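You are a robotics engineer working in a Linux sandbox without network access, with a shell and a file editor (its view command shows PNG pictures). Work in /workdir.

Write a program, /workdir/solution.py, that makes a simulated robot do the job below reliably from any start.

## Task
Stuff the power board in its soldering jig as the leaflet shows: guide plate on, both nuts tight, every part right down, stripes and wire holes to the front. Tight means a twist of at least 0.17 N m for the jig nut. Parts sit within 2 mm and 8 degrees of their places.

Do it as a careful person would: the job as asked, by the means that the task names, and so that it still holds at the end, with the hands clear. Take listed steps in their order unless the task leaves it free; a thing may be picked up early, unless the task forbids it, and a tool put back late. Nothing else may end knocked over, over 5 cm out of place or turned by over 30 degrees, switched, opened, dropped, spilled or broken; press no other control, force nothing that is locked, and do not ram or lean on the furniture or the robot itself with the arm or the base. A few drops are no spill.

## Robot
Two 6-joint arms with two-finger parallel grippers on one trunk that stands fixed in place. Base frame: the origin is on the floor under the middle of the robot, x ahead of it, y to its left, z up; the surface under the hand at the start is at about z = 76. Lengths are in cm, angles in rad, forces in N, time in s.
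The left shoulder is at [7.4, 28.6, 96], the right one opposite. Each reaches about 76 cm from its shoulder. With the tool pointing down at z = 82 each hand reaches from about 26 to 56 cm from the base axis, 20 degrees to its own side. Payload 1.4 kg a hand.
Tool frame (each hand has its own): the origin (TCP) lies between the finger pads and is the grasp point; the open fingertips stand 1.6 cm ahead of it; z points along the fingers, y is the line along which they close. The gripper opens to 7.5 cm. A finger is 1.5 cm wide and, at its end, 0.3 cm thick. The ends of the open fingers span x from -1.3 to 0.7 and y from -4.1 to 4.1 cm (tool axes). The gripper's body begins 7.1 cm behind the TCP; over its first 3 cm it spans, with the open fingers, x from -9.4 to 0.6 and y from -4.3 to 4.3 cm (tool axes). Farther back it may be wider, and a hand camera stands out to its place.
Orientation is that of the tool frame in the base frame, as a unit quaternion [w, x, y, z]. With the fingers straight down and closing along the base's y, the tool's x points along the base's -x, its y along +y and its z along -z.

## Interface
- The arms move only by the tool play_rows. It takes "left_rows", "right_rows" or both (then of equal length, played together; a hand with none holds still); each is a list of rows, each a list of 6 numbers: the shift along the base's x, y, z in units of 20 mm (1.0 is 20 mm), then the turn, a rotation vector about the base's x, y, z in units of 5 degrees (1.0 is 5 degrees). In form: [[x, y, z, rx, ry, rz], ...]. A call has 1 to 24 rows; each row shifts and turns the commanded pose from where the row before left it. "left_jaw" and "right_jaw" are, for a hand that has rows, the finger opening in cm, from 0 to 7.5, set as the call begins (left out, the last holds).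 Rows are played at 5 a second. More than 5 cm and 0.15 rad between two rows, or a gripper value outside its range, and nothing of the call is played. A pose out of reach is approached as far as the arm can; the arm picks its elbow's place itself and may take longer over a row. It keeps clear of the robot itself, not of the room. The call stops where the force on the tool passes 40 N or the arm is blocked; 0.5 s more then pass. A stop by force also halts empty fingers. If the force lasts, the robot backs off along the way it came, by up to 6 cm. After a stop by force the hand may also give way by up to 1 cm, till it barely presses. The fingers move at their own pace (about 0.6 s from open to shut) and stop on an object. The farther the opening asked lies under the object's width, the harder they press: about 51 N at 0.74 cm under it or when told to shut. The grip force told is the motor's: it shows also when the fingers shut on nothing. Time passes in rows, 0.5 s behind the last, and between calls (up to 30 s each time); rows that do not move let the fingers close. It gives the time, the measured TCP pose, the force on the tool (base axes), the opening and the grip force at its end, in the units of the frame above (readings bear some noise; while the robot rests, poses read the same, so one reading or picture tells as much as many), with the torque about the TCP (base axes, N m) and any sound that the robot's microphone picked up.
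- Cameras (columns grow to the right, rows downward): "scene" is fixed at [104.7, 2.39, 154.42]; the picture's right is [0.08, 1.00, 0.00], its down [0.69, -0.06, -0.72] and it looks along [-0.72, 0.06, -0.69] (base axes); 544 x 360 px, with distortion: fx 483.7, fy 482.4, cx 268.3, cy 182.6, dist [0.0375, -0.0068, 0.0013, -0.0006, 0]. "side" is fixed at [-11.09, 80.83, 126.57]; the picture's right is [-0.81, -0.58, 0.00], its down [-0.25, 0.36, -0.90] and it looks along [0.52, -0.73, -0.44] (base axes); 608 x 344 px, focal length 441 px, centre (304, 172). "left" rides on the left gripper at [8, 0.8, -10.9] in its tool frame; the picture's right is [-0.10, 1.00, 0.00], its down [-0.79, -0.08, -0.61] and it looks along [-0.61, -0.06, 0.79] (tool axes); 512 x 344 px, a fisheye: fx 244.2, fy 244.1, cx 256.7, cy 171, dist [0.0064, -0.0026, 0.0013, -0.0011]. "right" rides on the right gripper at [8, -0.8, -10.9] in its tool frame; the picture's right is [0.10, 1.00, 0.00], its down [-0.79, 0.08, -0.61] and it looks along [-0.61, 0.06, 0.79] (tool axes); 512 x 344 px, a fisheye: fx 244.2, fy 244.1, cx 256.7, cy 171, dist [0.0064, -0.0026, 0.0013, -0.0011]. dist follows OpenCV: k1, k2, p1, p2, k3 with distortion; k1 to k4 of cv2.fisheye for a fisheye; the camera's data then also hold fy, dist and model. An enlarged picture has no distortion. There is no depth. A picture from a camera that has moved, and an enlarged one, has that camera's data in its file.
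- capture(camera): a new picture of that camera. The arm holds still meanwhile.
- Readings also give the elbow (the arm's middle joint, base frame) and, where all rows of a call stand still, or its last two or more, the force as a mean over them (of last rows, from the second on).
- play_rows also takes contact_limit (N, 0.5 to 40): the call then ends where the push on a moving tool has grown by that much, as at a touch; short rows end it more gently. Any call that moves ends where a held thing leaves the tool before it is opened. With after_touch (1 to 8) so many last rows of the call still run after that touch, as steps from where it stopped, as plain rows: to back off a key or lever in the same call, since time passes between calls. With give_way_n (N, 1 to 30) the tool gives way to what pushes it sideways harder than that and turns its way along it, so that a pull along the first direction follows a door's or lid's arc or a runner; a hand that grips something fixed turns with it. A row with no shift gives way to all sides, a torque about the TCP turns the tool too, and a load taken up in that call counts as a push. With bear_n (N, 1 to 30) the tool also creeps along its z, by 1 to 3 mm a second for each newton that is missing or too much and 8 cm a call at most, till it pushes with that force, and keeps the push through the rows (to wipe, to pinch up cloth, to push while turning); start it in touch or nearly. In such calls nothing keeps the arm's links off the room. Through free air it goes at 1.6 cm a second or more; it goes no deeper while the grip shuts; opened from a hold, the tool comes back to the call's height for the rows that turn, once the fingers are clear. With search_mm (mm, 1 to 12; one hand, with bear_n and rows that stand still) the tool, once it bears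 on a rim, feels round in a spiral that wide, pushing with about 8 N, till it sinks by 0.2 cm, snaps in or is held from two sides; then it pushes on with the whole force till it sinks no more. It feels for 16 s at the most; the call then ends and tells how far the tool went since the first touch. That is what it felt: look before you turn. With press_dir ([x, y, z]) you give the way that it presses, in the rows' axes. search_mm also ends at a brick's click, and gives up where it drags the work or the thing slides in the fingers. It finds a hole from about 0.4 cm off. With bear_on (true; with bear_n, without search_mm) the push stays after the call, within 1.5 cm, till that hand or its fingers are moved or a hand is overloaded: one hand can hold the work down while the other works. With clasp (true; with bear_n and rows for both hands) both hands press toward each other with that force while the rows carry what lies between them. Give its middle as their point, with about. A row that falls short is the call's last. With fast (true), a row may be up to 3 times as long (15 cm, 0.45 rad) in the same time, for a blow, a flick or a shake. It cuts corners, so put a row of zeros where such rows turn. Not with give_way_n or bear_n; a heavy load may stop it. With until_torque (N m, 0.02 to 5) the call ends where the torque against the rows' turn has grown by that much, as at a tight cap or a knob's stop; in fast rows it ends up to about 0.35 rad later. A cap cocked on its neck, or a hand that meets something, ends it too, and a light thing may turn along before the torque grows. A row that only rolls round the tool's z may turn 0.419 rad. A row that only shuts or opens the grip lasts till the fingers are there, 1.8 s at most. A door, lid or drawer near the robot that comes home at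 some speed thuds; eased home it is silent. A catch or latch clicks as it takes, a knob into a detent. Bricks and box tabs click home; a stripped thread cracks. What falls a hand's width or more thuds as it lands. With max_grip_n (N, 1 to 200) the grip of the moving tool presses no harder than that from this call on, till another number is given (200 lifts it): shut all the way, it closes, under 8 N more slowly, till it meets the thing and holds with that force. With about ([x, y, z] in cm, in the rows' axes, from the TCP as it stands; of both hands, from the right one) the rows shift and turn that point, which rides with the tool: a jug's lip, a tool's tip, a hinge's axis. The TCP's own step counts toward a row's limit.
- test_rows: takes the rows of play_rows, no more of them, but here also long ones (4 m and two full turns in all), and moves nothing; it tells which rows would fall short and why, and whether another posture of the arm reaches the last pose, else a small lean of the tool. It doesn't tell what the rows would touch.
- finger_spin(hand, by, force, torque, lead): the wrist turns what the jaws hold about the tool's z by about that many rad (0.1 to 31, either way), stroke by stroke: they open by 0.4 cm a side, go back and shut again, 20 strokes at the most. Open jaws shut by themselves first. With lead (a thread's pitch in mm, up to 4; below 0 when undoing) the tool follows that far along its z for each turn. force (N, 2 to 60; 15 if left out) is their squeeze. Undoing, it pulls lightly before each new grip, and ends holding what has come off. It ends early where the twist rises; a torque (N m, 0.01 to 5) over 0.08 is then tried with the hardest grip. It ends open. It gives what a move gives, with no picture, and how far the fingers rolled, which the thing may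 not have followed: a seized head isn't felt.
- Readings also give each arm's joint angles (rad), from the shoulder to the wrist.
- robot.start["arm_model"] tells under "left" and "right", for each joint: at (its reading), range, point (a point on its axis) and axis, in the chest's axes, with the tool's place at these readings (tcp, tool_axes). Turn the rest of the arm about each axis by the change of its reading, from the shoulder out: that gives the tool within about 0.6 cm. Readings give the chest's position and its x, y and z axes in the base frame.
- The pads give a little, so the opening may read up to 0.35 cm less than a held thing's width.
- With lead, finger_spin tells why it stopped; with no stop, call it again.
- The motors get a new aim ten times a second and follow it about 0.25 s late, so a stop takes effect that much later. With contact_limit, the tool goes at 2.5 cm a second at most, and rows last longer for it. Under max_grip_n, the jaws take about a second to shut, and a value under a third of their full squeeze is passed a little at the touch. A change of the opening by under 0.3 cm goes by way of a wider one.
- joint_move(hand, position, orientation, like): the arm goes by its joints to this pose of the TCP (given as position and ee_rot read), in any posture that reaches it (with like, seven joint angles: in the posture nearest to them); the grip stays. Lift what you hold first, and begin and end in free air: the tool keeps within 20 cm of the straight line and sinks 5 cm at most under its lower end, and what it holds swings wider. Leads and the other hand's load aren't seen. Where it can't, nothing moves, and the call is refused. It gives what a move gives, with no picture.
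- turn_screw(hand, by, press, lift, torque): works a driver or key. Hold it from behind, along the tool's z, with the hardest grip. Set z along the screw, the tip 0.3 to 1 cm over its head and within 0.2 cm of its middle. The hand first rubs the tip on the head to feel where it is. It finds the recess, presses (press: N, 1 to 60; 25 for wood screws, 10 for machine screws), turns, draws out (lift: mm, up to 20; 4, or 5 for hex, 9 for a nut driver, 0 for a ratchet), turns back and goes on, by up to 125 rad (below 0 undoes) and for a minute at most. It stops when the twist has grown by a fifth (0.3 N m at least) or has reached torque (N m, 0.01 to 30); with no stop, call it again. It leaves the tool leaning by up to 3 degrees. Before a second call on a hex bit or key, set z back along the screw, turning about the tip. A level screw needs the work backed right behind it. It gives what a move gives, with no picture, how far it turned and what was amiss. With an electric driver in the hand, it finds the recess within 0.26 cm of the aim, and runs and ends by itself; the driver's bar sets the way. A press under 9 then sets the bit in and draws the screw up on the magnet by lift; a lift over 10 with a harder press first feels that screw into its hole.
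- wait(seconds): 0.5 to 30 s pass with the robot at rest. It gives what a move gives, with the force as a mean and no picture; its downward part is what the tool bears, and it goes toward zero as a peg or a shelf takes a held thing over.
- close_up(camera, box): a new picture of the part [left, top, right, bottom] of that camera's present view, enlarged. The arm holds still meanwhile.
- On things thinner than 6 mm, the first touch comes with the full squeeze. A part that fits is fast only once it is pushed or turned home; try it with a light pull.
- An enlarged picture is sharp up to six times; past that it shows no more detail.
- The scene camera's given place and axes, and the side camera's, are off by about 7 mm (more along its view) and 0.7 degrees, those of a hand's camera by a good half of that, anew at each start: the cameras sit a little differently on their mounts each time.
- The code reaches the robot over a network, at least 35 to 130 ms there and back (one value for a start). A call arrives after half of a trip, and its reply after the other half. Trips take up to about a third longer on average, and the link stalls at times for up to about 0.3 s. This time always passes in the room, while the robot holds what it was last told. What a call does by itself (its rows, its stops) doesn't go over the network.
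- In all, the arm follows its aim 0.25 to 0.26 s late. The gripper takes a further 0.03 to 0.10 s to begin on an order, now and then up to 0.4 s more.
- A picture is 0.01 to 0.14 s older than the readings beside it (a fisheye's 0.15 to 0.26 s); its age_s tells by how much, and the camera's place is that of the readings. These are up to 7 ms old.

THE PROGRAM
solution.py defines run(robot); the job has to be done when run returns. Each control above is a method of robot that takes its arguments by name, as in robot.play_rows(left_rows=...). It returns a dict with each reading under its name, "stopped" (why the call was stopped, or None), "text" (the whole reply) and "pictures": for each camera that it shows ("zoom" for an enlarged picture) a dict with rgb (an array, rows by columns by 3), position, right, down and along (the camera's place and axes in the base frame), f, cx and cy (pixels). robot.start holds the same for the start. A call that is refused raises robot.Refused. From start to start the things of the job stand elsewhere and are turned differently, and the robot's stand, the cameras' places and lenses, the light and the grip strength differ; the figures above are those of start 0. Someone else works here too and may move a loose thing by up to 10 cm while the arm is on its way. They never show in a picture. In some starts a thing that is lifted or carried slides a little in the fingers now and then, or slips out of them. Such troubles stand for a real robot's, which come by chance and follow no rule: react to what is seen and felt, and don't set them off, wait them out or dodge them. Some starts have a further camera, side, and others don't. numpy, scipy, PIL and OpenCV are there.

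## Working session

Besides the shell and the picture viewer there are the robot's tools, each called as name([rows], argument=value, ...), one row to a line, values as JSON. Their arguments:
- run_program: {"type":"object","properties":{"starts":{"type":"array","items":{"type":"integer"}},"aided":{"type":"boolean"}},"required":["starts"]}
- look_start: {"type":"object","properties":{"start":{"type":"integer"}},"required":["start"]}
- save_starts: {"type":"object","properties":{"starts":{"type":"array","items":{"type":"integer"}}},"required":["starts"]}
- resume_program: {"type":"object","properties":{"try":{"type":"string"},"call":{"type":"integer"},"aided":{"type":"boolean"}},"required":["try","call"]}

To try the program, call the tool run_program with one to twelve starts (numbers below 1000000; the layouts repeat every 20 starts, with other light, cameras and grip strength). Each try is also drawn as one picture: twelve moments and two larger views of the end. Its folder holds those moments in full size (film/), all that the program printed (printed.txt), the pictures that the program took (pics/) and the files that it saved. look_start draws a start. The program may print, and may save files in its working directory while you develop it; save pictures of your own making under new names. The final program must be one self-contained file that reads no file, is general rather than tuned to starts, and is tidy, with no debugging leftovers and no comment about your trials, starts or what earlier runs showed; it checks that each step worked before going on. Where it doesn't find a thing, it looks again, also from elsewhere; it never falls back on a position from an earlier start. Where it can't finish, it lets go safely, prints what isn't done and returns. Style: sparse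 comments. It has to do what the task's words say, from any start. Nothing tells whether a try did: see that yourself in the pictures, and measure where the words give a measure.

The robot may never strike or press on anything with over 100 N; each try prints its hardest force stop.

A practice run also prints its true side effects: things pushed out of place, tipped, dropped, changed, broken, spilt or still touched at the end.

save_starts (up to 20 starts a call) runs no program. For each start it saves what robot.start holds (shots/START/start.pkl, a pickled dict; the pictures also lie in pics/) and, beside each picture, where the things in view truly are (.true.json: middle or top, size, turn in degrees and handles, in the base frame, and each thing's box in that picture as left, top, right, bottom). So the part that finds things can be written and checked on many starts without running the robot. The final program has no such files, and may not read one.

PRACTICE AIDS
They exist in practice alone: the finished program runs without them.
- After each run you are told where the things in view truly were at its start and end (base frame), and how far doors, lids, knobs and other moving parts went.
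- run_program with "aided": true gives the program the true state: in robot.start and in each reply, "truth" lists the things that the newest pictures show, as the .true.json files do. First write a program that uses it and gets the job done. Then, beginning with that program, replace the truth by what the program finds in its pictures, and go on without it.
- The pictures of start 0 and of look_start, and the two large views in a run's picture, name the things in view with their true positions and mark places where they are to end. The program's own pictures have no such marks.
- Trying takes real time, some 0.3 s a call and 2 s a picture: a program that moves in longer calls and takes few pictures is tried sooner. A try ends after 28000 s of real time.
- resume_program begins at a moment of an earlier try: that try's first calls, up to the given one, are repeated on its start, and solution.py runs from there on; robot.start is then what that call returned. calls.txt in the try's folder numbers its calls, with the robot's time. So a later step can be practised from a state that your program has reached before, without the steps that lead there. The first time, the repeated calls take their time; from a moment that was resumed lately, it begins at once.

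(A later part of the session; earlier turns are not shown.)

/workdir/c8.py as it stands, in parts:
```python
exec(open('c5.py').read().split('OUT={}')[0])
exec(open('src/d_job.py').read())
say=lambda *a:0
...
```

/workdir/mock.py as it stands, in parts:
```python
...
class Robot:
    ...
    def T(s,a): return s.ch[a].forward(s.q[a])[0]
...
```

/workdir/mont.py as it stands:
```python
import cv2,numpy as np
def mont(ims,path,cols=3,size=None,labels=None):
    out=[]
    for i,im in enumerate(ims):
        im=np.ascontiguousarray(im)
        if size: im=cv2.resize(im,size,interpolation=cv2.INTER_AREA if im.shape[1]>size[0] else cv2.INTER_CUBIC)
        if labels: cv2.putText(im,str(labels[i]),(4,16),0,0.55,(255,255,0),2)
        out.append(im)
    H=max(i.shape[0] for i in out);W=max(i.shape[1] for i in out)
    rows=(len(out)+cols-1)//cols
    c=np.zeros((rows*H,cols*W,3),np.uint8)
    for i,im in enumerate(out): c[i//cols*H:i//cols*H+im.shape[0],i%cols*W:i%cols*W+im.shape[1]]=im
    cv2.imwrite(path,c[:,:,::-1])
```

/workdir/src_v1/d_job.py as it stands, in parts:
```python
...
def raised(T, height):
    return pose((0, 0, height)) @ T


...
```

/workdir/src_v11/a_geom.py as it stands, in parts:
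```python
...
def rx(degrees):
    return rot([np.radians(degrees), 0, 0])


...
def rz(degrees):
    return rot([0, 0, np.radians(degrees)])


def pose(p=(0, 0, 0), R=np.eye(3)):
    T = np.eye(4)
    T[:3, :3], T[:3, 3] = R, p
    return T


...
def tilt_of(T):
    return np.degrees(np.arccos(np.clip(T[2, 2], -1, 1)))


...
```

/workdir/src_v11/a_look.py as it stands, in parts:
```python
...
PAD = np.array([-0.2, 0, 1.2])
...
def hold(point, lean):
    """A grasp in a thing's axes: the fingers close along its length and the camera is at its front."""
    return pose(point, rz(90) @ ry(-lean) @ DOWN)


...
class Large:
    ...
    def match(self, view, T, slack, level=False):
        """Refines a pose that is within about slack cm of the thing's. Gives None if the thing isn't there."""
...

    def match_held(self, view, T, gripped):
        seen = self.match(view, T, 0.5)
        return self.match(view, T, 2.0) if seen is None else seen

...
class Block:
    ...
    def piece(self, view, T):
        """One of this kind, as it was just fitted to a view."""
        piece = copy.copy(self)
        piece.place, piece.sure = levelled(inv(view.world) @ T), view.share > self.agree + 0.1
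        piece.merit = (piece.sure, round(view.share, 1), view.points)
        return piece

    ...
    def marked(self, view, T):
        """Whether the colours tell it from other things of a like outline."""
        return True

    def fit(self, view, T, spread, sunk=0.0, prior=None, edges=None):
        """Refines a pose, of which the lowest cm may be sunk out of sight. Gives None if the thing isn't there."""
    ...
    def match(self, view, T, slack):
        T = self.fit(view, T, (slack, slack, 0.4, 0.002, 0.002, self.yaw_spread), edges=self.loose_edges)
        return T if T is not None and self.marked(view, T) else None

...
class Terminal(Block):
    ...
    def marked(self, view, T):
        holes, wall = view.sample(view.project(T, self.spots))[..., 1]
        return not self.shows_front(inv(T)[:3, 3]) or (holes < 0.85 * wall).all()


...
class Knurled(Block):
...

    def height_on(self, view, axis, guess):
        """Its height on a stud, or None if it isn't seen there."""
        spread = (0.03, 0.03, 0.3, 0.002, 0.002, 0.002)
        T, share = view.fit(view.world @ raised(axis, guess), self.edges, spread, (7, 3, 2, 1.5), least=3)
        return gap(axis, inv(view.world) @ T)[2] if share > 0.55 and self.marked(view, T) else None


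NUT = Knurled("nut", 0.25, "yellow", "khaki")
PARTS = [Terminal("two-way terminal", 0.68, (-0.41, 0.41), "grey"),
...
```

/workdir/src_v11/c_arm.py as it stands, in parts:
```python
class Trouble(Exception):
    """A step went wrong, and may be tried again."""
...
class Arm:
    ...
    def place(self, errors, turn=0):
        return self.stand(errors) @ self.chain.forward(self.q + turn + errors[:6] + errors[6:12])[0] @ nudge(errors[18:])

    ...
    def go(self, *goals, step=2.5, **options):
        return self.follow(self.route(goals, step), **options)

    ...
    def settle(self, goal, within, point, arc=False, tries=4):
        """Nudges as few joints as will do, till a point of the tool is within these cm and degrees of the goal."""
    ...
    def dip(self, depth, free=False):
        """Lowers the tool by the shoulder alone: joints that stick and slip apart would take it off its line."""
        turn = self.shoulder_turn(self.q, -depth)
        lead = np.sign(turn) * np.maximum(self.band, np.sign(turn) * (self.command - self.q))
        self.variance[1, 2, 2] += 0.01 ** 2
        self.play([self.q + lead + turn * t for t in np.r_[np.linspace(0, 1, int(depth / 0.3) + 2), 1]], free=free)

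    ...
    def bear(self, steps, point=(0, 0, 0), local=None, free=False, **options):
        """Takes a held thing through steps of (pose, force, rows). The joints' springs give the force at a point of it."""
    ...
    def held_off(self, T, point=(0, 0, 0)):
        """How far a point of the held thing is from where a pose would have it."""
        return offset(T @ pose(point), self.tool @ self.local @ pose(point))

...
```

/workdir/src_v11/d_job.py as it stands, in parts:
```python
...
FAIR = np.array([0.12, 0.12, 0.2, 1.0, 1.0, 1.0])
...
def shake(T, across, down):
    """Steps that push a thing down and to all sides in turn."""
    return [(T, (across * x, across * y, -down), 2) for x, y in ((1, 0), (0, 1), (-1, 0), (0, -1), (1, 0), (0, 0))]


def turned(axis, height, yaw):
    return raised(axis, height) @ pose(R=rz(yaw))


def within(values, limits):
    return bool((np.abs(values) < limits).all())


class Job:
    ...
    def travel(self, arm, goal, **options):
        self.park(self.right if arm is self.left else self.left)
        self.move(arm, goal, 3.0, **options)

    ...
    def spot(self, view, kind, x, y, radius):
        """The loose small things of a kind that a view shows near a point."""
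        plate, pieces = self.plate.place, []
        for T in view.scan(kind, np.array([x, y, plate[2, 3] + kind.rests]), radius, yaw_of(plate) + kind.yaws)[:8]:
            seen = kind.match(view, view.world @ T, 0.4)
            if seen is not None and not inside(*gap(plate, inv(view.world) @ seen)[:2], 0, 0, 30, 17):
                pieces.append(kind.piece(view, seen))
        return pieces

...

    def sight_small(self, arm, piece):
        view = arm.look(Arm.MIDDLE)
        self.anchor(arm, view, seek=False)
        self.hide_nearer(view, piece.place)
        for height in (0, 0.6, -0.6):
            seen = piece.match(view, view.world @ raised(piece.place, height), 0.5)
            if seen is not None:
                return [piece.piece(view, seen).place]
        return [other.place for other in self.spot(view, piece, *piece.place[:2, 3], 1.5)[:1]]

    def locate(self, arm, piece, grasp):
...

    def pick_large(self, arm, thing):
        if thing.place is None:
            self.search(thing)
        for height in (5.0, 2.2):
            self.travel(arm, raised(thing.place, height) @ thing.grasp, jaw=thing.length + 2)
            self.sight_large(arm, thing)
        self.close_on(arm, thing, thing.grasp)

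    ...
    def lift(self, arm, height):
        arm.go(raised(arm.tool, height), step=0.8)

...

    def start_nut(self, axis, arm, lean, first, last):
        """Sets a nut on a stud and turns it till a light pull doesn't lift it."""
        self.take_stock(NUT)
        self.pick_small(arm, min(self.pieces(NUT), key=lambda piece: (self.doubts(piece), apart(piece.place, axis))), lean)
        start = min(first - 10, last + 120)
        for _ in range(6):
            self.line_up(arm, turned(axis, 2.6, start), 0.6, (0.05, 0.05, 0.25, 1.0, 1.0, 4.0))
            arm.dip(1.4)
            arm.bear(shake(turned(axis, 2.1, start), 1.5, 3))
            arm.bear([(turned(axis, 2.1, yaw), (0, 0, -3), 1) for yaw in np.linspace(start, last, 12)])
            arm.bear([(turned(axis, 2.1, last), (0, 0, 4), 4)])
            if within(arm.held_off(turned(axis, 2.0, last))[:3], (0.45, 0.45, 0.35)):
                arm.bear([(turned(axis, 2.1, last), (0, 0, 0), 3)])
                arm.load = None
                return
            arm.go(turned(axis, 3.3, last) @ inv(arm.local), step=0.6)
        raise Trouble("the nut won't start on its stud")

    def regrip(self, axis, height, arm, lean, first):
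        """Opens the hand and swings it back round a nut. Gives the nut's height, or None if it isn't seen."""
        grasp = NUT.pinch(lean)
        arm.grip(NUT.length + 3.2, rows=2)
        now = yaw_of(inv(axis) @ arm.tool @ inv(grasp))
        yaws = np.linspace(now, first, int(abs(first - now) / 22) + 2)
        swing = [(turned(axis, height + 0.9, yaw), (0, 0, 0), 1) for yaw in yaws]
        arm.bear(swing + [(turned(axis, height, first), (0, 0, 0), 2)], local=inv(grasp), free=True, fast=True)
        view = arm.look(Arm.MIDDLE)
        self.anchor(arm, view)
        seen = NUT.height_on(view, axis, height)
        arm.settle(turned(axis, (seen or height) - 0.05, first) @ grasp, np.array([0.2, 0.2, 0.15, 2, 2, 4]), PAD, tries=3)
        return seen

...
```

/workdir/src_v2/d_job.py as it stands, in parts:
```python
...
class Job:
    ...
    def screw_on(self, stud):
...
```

View /workdir/v/a.png

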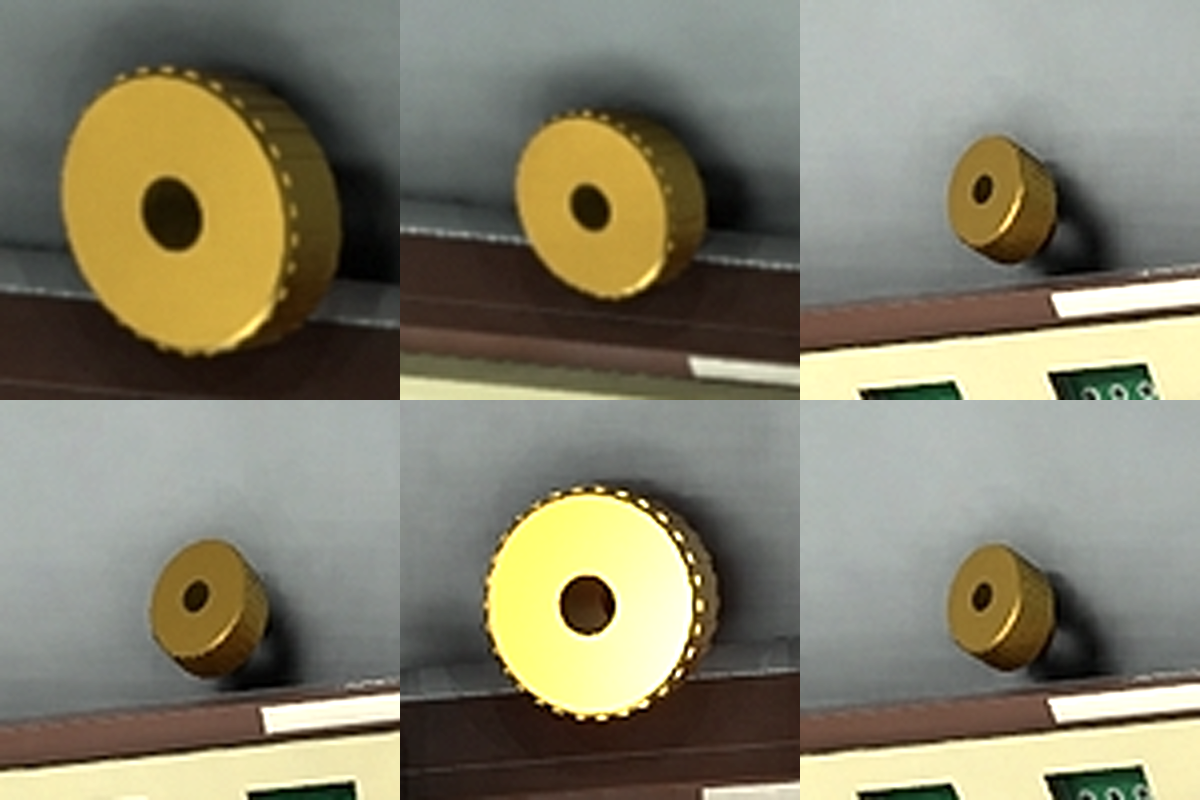

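```bash
cd /workdir && python - <<'E'
def sub(p,old,new):
    s=open(p).read(); assert s.count(old)==1,(p,old,s.count(old)); open(p,'w').write(s.replace(old,new))
L,J='src/a_look.py','src/d_job.py'
sub(L,'''    def height_on(self, view, axis, guess):''','''    def match_tilted(self, view, T, slack):
        """Its pose where it has tipped over onto its rim, or None."""
        fits, spread = [], (slack, slack, 0.4, 0.2, 0.2, 0.002)
        for way in range(0, 360, 45):
            seen = self.fit(view, T @ pose(R=rz(way) @ rx(35) @ rz(-way)), spread, edges=self.loose_edges)
            if seen is not None and 22 < tilt_of(inv(view.world) @ seen) < 55 and self.marked(view, seen):
                fits.append((view.points, seen))
        return max(fits, key=lambda fit: fit[0])[1] if fits else None

    def height_on(self, view, axis, guess):''')
sub(L,'''    def match_held(self, view, T, gripped):
        """Refines''','''    def match_tilted(self, view, T, slack):
        return None

    def match_held(self, view, T, gripped):
        """Refines''')
sub(L,'Knurled("nut", 0.25,','Knurled("nut", 0.3,')
sub(J,'(seen or height) - 0.05, first)','seen or height, first)')
sub(J,'''            seen = kind.match(view, view.world @ T, 0.4)
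''','''            seen = kind.match(view, view.world @ T, 0.4)
            if seen is None:
                seen = kind.match_tilted(view, view.world @ T, 0.4)
''')
sub(J,'''                return [piece.piece(view, seen).place]
        return [other.place for other in self.spot(view, piece, *piece.place[:2, 3], 1.5)[:1]]
''','''                return [self.grounded(view, piece.piece(view, seen))]
        seen = piece.match_tilted(view, view.world @ piece.place, 0.5)
        if seen is not None:
            self.set_upright(arm, piece, inv(view.world) @ seen)
            raise Trouble("a %s lay tilted" % piece.name)
        return [self.grounded(view, other) for other in self.spot(view, piece, *piece.place[:2, 3], 1.5)[:1]]
''')
sub(J,'''    def sight_small(self, arm, piece):''','''    def grounded(self, view, piece):
        """A piece's place. A nut's size tells its distance poorly, so it is slid along the line of sight onto the mat."""
        sight = piece.place[:3, 3] - inv(view.world)[:3, 3]
        excess = piece.place[2, 3] - self.plate.place[2, 3] - piece.rests
        return pose(-sight * excess / sight[2] * (piece.name == NUT.name and abs(excess) < 0.45)) @ piece.place

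    def sight_small(self, arm, piece):''')
sub(J,'''    def pick_large(self, arm, thing):''','''    def set_upright(self, arm, piece, T):
        """Presses the high side of a tilted thing down with the shut fingers, so that it falls back on its foot."""
        high = np.r_[-T[:2, 2] / norm(T[:2, 2]), 0]
        touch = T[:3, 3] + 0.5 * (high + (0, 0, np.tan(np.radians(tilt_of(T)))))
        end = np.r_[(touch + 0.7 * high)[:2], self.plate.place[2, 3] + piece.rests + 0.1]
        tip = hold((0, 0, 0), 8) @ pose((0, 0, -1.65))
        touch, end = (pose(point, piece.place[:3, :3]) @ tip for point in (touch, end))
        self.travel(arm, raised(touch, 1.5))
        arm.go(raised(touch, 0.9), jaw=0, rest=3)
        arm.settle(raised(touch, 0.7), FAIR, PAD)
        arm.go(raised(touch, 0.3), end, step=0.3, rest=2, free=False)
        self.lift(arm, 3)

    def pick_large(self, arm, thing):''')
sub(J,'''            arm.dip(1.4)
            arm.bear(shake(turned(axis, 2.1, start), 1.5, 3))
            arm.bear([(turned(axis, 2.1, yaw), (0, 0, -3), 1) for yaw in np.linspace(start, last, 12)])
            arm.bear([(turned(axis, 2.1, last), (0, 0, 4), 4)])
            if within(arm.held_off(turned(axis, 2.0, last))[:3], (0.45, 0.45, 0.35)):
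                arm.bear([(turned(axis, 2.1, last), (0, 0, 0), 3)])
                arm.load = None
                return
''','''            if self.screw_on(arm, axis, start, last):
                arm.load = None
                return
''')
sub(J,'''    def start_nut(self, axis, arm, lean, first, last):
        """Sets a nut on a stud and turns it till a light pull doesn't lift it."""
''','''    def screw_on(self, arm, axis, start, last):
        """Sets the held nut on a stud and turns it. Tells whether it stays there when the hand pulls lightly."""
        try:
            arm.dip(1.4)
            arm.bear(shake(turned(axis, 2.1, start), 1.5, 3))
            arm.bear([(turned(axis, 2.1, yaw), (0, 0, -3), 1) for yaw in np.linspace(start, last, 12)])
            arm.bear([(turned(axis, 2.1, last), (0, 0, 4), 4)])
            if not within(arm.held_off(turned(axis, 2.0, last))[:3], (0.45, 0.45, 0.35)):
                return False
            arm.bear([(turned(axis, 2.1, last), (0, 0, 0), 3)])
        except Slip:
            print("The fingers slipped off a nut at its stud.")
        return True

    def start_nut(self, axis, arm, lean, first, last):
''')
E
python build.py x6.py && python mock.py 0; cat p13.py | head -40; for s in $(seq 46 57); do grep -h -A2 "bear (12" runs/031_start$s/log.txt | grep held_off | cut -c1-100; done
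```

```text
findi 16, board 19, guide 24, nut 64, nut 52, two-w 25, three 33, three 22, three 21, relay 22, relay 21, relay 22, relay 21, small 21, small 21, film  22, film  21, ring  22, trans 22, large 22, large 21
[535 808s] END wall 15
exec(open('dev.py').read())
class R: start=pickle.load(open('shots/0/start.pkl','rb'))
job=Job(R)
for arm in job.arms:
    print(arm.side)
    for x,y,z,yaw in [(46.4+x,10+arm.way*y,79.8+z,arm.way*yaw) for x,y,z,yaw in ((-7, 6, 11, 0), (-6, -3, 9, 0), (-2, 9, 8, -30), (-9, 1, 8, 20), (-3, 4, 13, 0), (-8, 9, 14, 0))]+[(x,arm.way*y,z,0) for x,y,z in STATIONS]+[(x,arm.way*y,94,0) for x,y in [(38, 18), (38, 36), (38, 2), (30, 26), (30, 8), (42, 48), (44, 26),(40,10),(42,18)]]:
        print((x,y,z,yaw),[next((l for l in range(0,46,3) if arm.reaches(pose((x, y, z), rz(yaw) @ ry(-l) @ DOWN),s)),None) for s in (0.978,0.96,0.945)],end='; ')
    print()
[116 170s] held_off [-0.45  0.54  0.94  1.2   1.14 -0.27]
[140 203s] held_off [-0.42  0.64  1.18  1.45  1.01 -0.6 ]
[163 235s] held_off [-0.33  0.68  0.97  1.41  0.82 -0.63]
[184 265s] held_off [-0.01  0.01  0.02 -0.71 -0.22 -0.17]
[331 482s] held_off [-0.36 -0.14  0.85  0.1   0.4   0.17]
[348 508s] held_off [-0.03 -0.05 -0.05  0.29 -0.87 -0.24]
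[111 166s] held_off [-0.05  0.17  0.1   0.17  0.02  0.04]
[254 384s] held_off [ 0.13  0.07  0.01  0.5  -1.14  0.1 ]
[113 171s] held_off [ 0.02 -0.1  -0.01 -0.66 -0.16  0.09]
[264 384s] held_off [ 0.07  0.14 -0.04  0.16 -0.83 -0.24]
[99 158s] held_off [-0.51  0.46  0.92  1.19  1.24 -0.31]
[119 187s] held_off [-0.7   0.56  1.43  1.45  1.52 -0.17]
[130 209s] held_off [-0.08  0.13  0.18 -0.27 -0.25 -0.28]
[284 434s] held_off [-0.61 -0.13  0.99  0.31  0.86  0.08]
[296 457s] held_off [ 0.15  0.04 -0.02  0.53 -1.49 -0.16]
[102 161s] held_off [ 0.04 -0.    0.08 -0.42 -0.2   0.05]
[249 382s] held_off [-0.54 -0.09  0.8  -0.29  0.67 -0.21]
[264 407s] held_off [-0.44 -0.08  1.01 -0.21  0.48 -0.13]
[284 437s] held_off [-0.6  -0.16  1.08 -0.36  0.83 -0.18]
[296 459s] held_off [ 0.12 -0.06  0.04 -0.17 -1.12 -0.05]
[115 172s] held_off [ 0.1   0.06  0.07 -0.45 -0.1  -0.34]
[279 430s] held_off [-0.58 -0.14  1.15  0.17  0.61 -0.18]
[291 453s] held_off [ 0.2   0.03  0.01  0.58 -1.5  -0.01]
[107 168s] held_off [ 0.07  0.19  0.01 -0.15 -0.24  0.02]
[252 396s] held_off [-0.06  0.09  0.07  0.22 -0.48 -0.23]
[123 175s] held_off [ 0.18  0.25  0.02 -0.29 -0.37 -0.43]
[306 455s] held_off [ 0.12  0.17  0.01  0.73 -1.35  0.21]
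[112 165s] held_off [ 0.03  0.18  0.07 -0.22 -0.02 -0.76]
[265 394s] held_off [-0.55 -0.26  1.06  0.15  1.03  0.07]
[275 415s] held_off [ 0.04 -0.13 -0.03  0.42 -0.65  0.2 ]
[107 168s] held_off [-0.59  0.58  1.36  1.4   1.53 -0.11]
[129 199s] held_off [-0.11 -0.16  0.09 -0.77  0.13  0.15]
[277 420s] held_off [ 0.18  0.07 -0.    0.2  -1.04 -0.48]
[129 195s] held_off [-0.    0.13  0.02  0.35  0.04 -0.15]
[264 419s] held_off [ 0.07 -0.12  0.01 -0.13 -0.65 -0.17]
[106 156s] held_off [-0.52  0.49  1.11  1.33  1.08 -0.36]
[125 184s] held_off [-0.62  0.52  1.11  1.44  1.07 -0.35]
[140 209s] held_off [-0.29  0.05  0.18 -0.41  0.12 -0.05]
[293 428s] held_off [-0.32 -0.04  0.72  0.19  0.05 -0.35]
[309 454s] held_off [ 0.01  0.07  0.02  0.27 -0.63 -0.25]
```

```bash
cd /workdir && cat dev.py; cat runs/029_start5/printed.txt | head; tail -30 runs/029_start5/solution.py; ls runs/031_start46/pics | head; ls runs/031_start46/d*.pkl | wc -l
```

```text
import glob,pickle,sys,time
from mont import mont
for f in sorted(glob.glob('/workdir/src/*.py')):
    exec(compile(open(f).read(),f,'exec'))
np.set_printoptions(linewidth=200,suppress=True,precision=3)
from scipy.optimize import least_squares
def camT(p): return pose(p['position'],Rotation.from_matrix(np.c_[p['right'],p['down'],p['along']]).as_matrix())
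def qR(q): return Rotation.from_quat([q[1],q[2],q[3],q[0]]).as_matrix()
def load(path):
    log=pickle.load(open(path,'rb'))
    return dict((n,dict(r['pictures']['zoom'],hand=h,read=a)) for n,h,a,r in log if 'zoom' in r['pictures'])
def draw(v,T,X,scale=1,col=(255,0,255),im=None,r=1):
    if im is None: im=cv2.resize(v.rgb,None,fx=scale,fy=scale,interpolation=cv2.INTER_CUBIC)
    for u in (v.project(T,np.asarray(X)[:,:3])+0.5)*scale-0.5:
        if np.abs(u).max()<5000: cv2.circle(im,(int(u[0]*16),int(u[1]*16)),int(16*r),col,-1,cv2.LINE_AA,4)
    return im
def getview(p,TE,w=7.5):
    v=View(p)
    X=[(0.85,sg*(w/2+y),z) for sg in (-1,1) for y,z in ((0.9,-3.5),(0.9,-4),(1.2,-4),(1.0,-4.5),(1.4,-4.5),(0.7,-3))]
    f=np.median(v.sample(v.project(TE,np.array(X,float))),0)
    for sg in (-1,1):
        for h in FINGER_HULLS: v.hide(TE,(np.array(h)+(0,w/2,0))*(1,sg,1))
    v.hide(TE,GRIPPER_BODY)
    v.balance(f); return v
COL={'grey':(150,150,160),'black':(0,0,0),'bench':(30,70,50),'green':(0,200,80),'khaki':(220,210,140),'brown':(120,60,30),'pink':(255,160,190),'red':(255,0,0),'orange':(255,130,0),'yellow':(255,255,0),'blue':(0,60,255)}
def labim(v):
    im=np.array([COL[n] for n,_ in PALETTE],np.uint8)[v.labels]; im[v.hidden>0]=(v.rgb[v.hidden>0]//2+100); return im
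def data009():
    L={s:load(f'runs/009_start{s}/log.pkl') for s in range(1,9)}
    P,TE,E=pickle.load(open('fing.pkl','rb'))
    for k in TE: TE[k]=TE[k]@pose((0.1,0,-0.07))
    V={}
    for s in L:
        G={h:getview(L[s][n],TE[s,h]).grey for h,n in (('left','surveyL_0'),('right','surveyR_0'))}
        for n,p in L[s].items():
            if n[:2] in('fL','fR'): continue
            h=p['hand'];v=getview(p,TE[s,h]); v.balance(G[h]); v.hand=h; v.eye=TE[s,h]; a=p['read']
            v.tool=pose(a[h+'_position'],qR(a[h+'_ee_rot'])); v.q=np.array(a[h+'_joint angles'])[[0,1,3,4,5,6]]
            v.W=TE[s,h]@inv(v.tool); V[s,n[:-2]]=v
    return V
def fixed_outline(x,y,w,h,z,n,m,sign=0):
    c=corners(x,y,w,h,z); return np.vstack([line(c[i-1],c[i],n if i%2 else m,sign) for i in range(4)])
def wm(T,f,eye): return moved(T,f(apply(inv(T),eye)))
def bundle(V,Ts,model,par,names,reaches,fixpose=False):
    keys=list(Ts)
    for reach in reaches:
        rowsJ=[];rowsr=[];N=len(names)+6*len(keys)
        for j,k in enumerate(keys):
            v=V[k];T=Ts[k];eye=inv(T)[:3,3];m=model(par,eye,k);f,n,seen,good=v.find_edges(T,m,reach)
            r0=((v.project(T,m[:,:3])-f)*n).sum(1); J=np.zeros((len(m),N))
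            for i,a in enumerate(names):
                m2=model(dict(par,**{a:par[a]+1e-5}),eye,k)
                if len(m2)==len(m): J[:,i]=np.clip((((v.project(T,m2[:,:3])-f)*n).sum(1)-r0)/1e-5,-200,200)
            if not fixpose:
              for i in range(6): J[:,len(names)+6*j+i]=(((v.project(T@nudge(np.eye(6)[i]*1e-6),m[:,:3])-f)*n).sum(1)-r0)/1e-6
            rowsJ.append(J[good]);rowsr.append(r0[good])
        J=np.vstack(rowsJ);r=np.concatenate(rowsr);x=np.zeros(N)
        for _ in range(6):
            e=r+J@x;w=1/(1+(e/max(.4,reach/4))**2); x=-np.linalg.solve(J.T@(J*w[:,None])+np.eye(N)*10,J.T@(w*r))
        for i,a in enumerate(names): par[a]=float(par[a]+x[i])
        for j,k in enumerate(keys): Ts[k]=Ts[k]@nudge(x[len(names)+6*j:][:6])
        print(reach,np.median(np.abs(e)).round(3),(np.abs(e)<1).mean().round(3))
    print({k:round(v,3) for k,v in par.items()})
def rectify(v,T,z,x0,x1,y0,y1,s,gamma=0.7,grid=True):
    xs,ys=np.meshgrid(np.arange(x0,x1,1/s),np.arange(y1,y0,-1/s))
    u=v.project(T,np.dstack([xs,ys,xs*0+z])).astype(np.float32)
    im=cv2.remap(np.clip((v.rgb/255.)**gamma*265,0,255).astype(np.uint8),u[...,0],u[...,1],cv2.INTER_CUBIC)
    if grid:
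        for x in range(int(np.ceil(x0)),int(x1)+1):
            for y in range(int(np.ceil(y0)),int(y1)+1): cv2.circle(im,(int(round((x-x0)*s)),int(round((y1-y)*s))),1,(0,255,255),-1)
            cv2.putText(im,str(x),(int((x-x0)*s)-8,12),0,.35,(255,255,0))
        for y in range(int(np.ceil(y0)),int(y1)+1): cv2.putText(im,str(y),(2,int((y1-y)*s)+4),0,.35,(255,255,0))
    return im
0 461.9 [52.01, -8.03, 80.4] 4.15 55.2 None clock: 461.9
1 462.9 [51.9, -7.85, 80.93] 4.15 55.2 None clock: 462.9
2 463.8 [51.79, -7.75, 81.68] 4.15 54.6 None clock: 463.8
3 464.6 [51.76, -7.7, 82.45] 4.15 54.8 None clock: 464.6
4 465.5 [51.87, -7.84, 83.8] 4.15 55.2 None clock: 465.5
5 466.5 [51.91, -7.88, 84.97] 4.21 0.1 None clock: 466.5
6 467.7 [52.19, -8.07, 86.62] 0.01 37.8 stopped in row 1 (left hand): the held thing left the tool; the commanded pose is now the measured one clock: 467.7
7 468.9 [51.67, -4.85, 84.86] 0.01 37.8 None clock: 468.9
import cv2, numpy as np
def run(robot):
    ims = []
    def shot(r, k):
        print(k, r['clock'], r['left_position'], r['left_grip_width'], r['left_finger_force'], r['stopped'], r['text'].split('\n')[0][:150])
        ims.append(robot.close_up(camera='left', box=[156, 30, 356, 230])['pictures']['zoom']['rgb'][::1, ::1])
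    shot(robot.start, 0)
    for k in range(1, 7):
        shot(robot.play_rows(left_rows=[[0, 0, 0.65, 0, 0, 0]] * (1 if k > 1 else 2)), k)
    shot(robot.play_rows(left_rows=[[0, 0.5, 0, 0, 0, 0]] * 3), 7)
    cv2.imwrite('strip.png', np.vstack([np.hstack([cv2.resize(i, (380, 380)) for i in ims[j:j + 4]]) for j in (0, 4)])[:, :, ::-1])
000_left.json
000_left.png
000_right.json
000_right.png
000_scene.json
000_scene.png
000_side.json
000_side.png
004_zoom.json
004_zoom.png
205
```

save_starts(starts=[59,69])

```text
shots/59: start.pkl, pics/000_scene.true.json, pics/000_right.true.json, pics/000_left.true.json, pics/000_side.true.json
shots/69: start.pkl, pics/000_scene.true.json, pics/000_right.true.json, pics/000_left.true.json, pics/000_side.true.json
```

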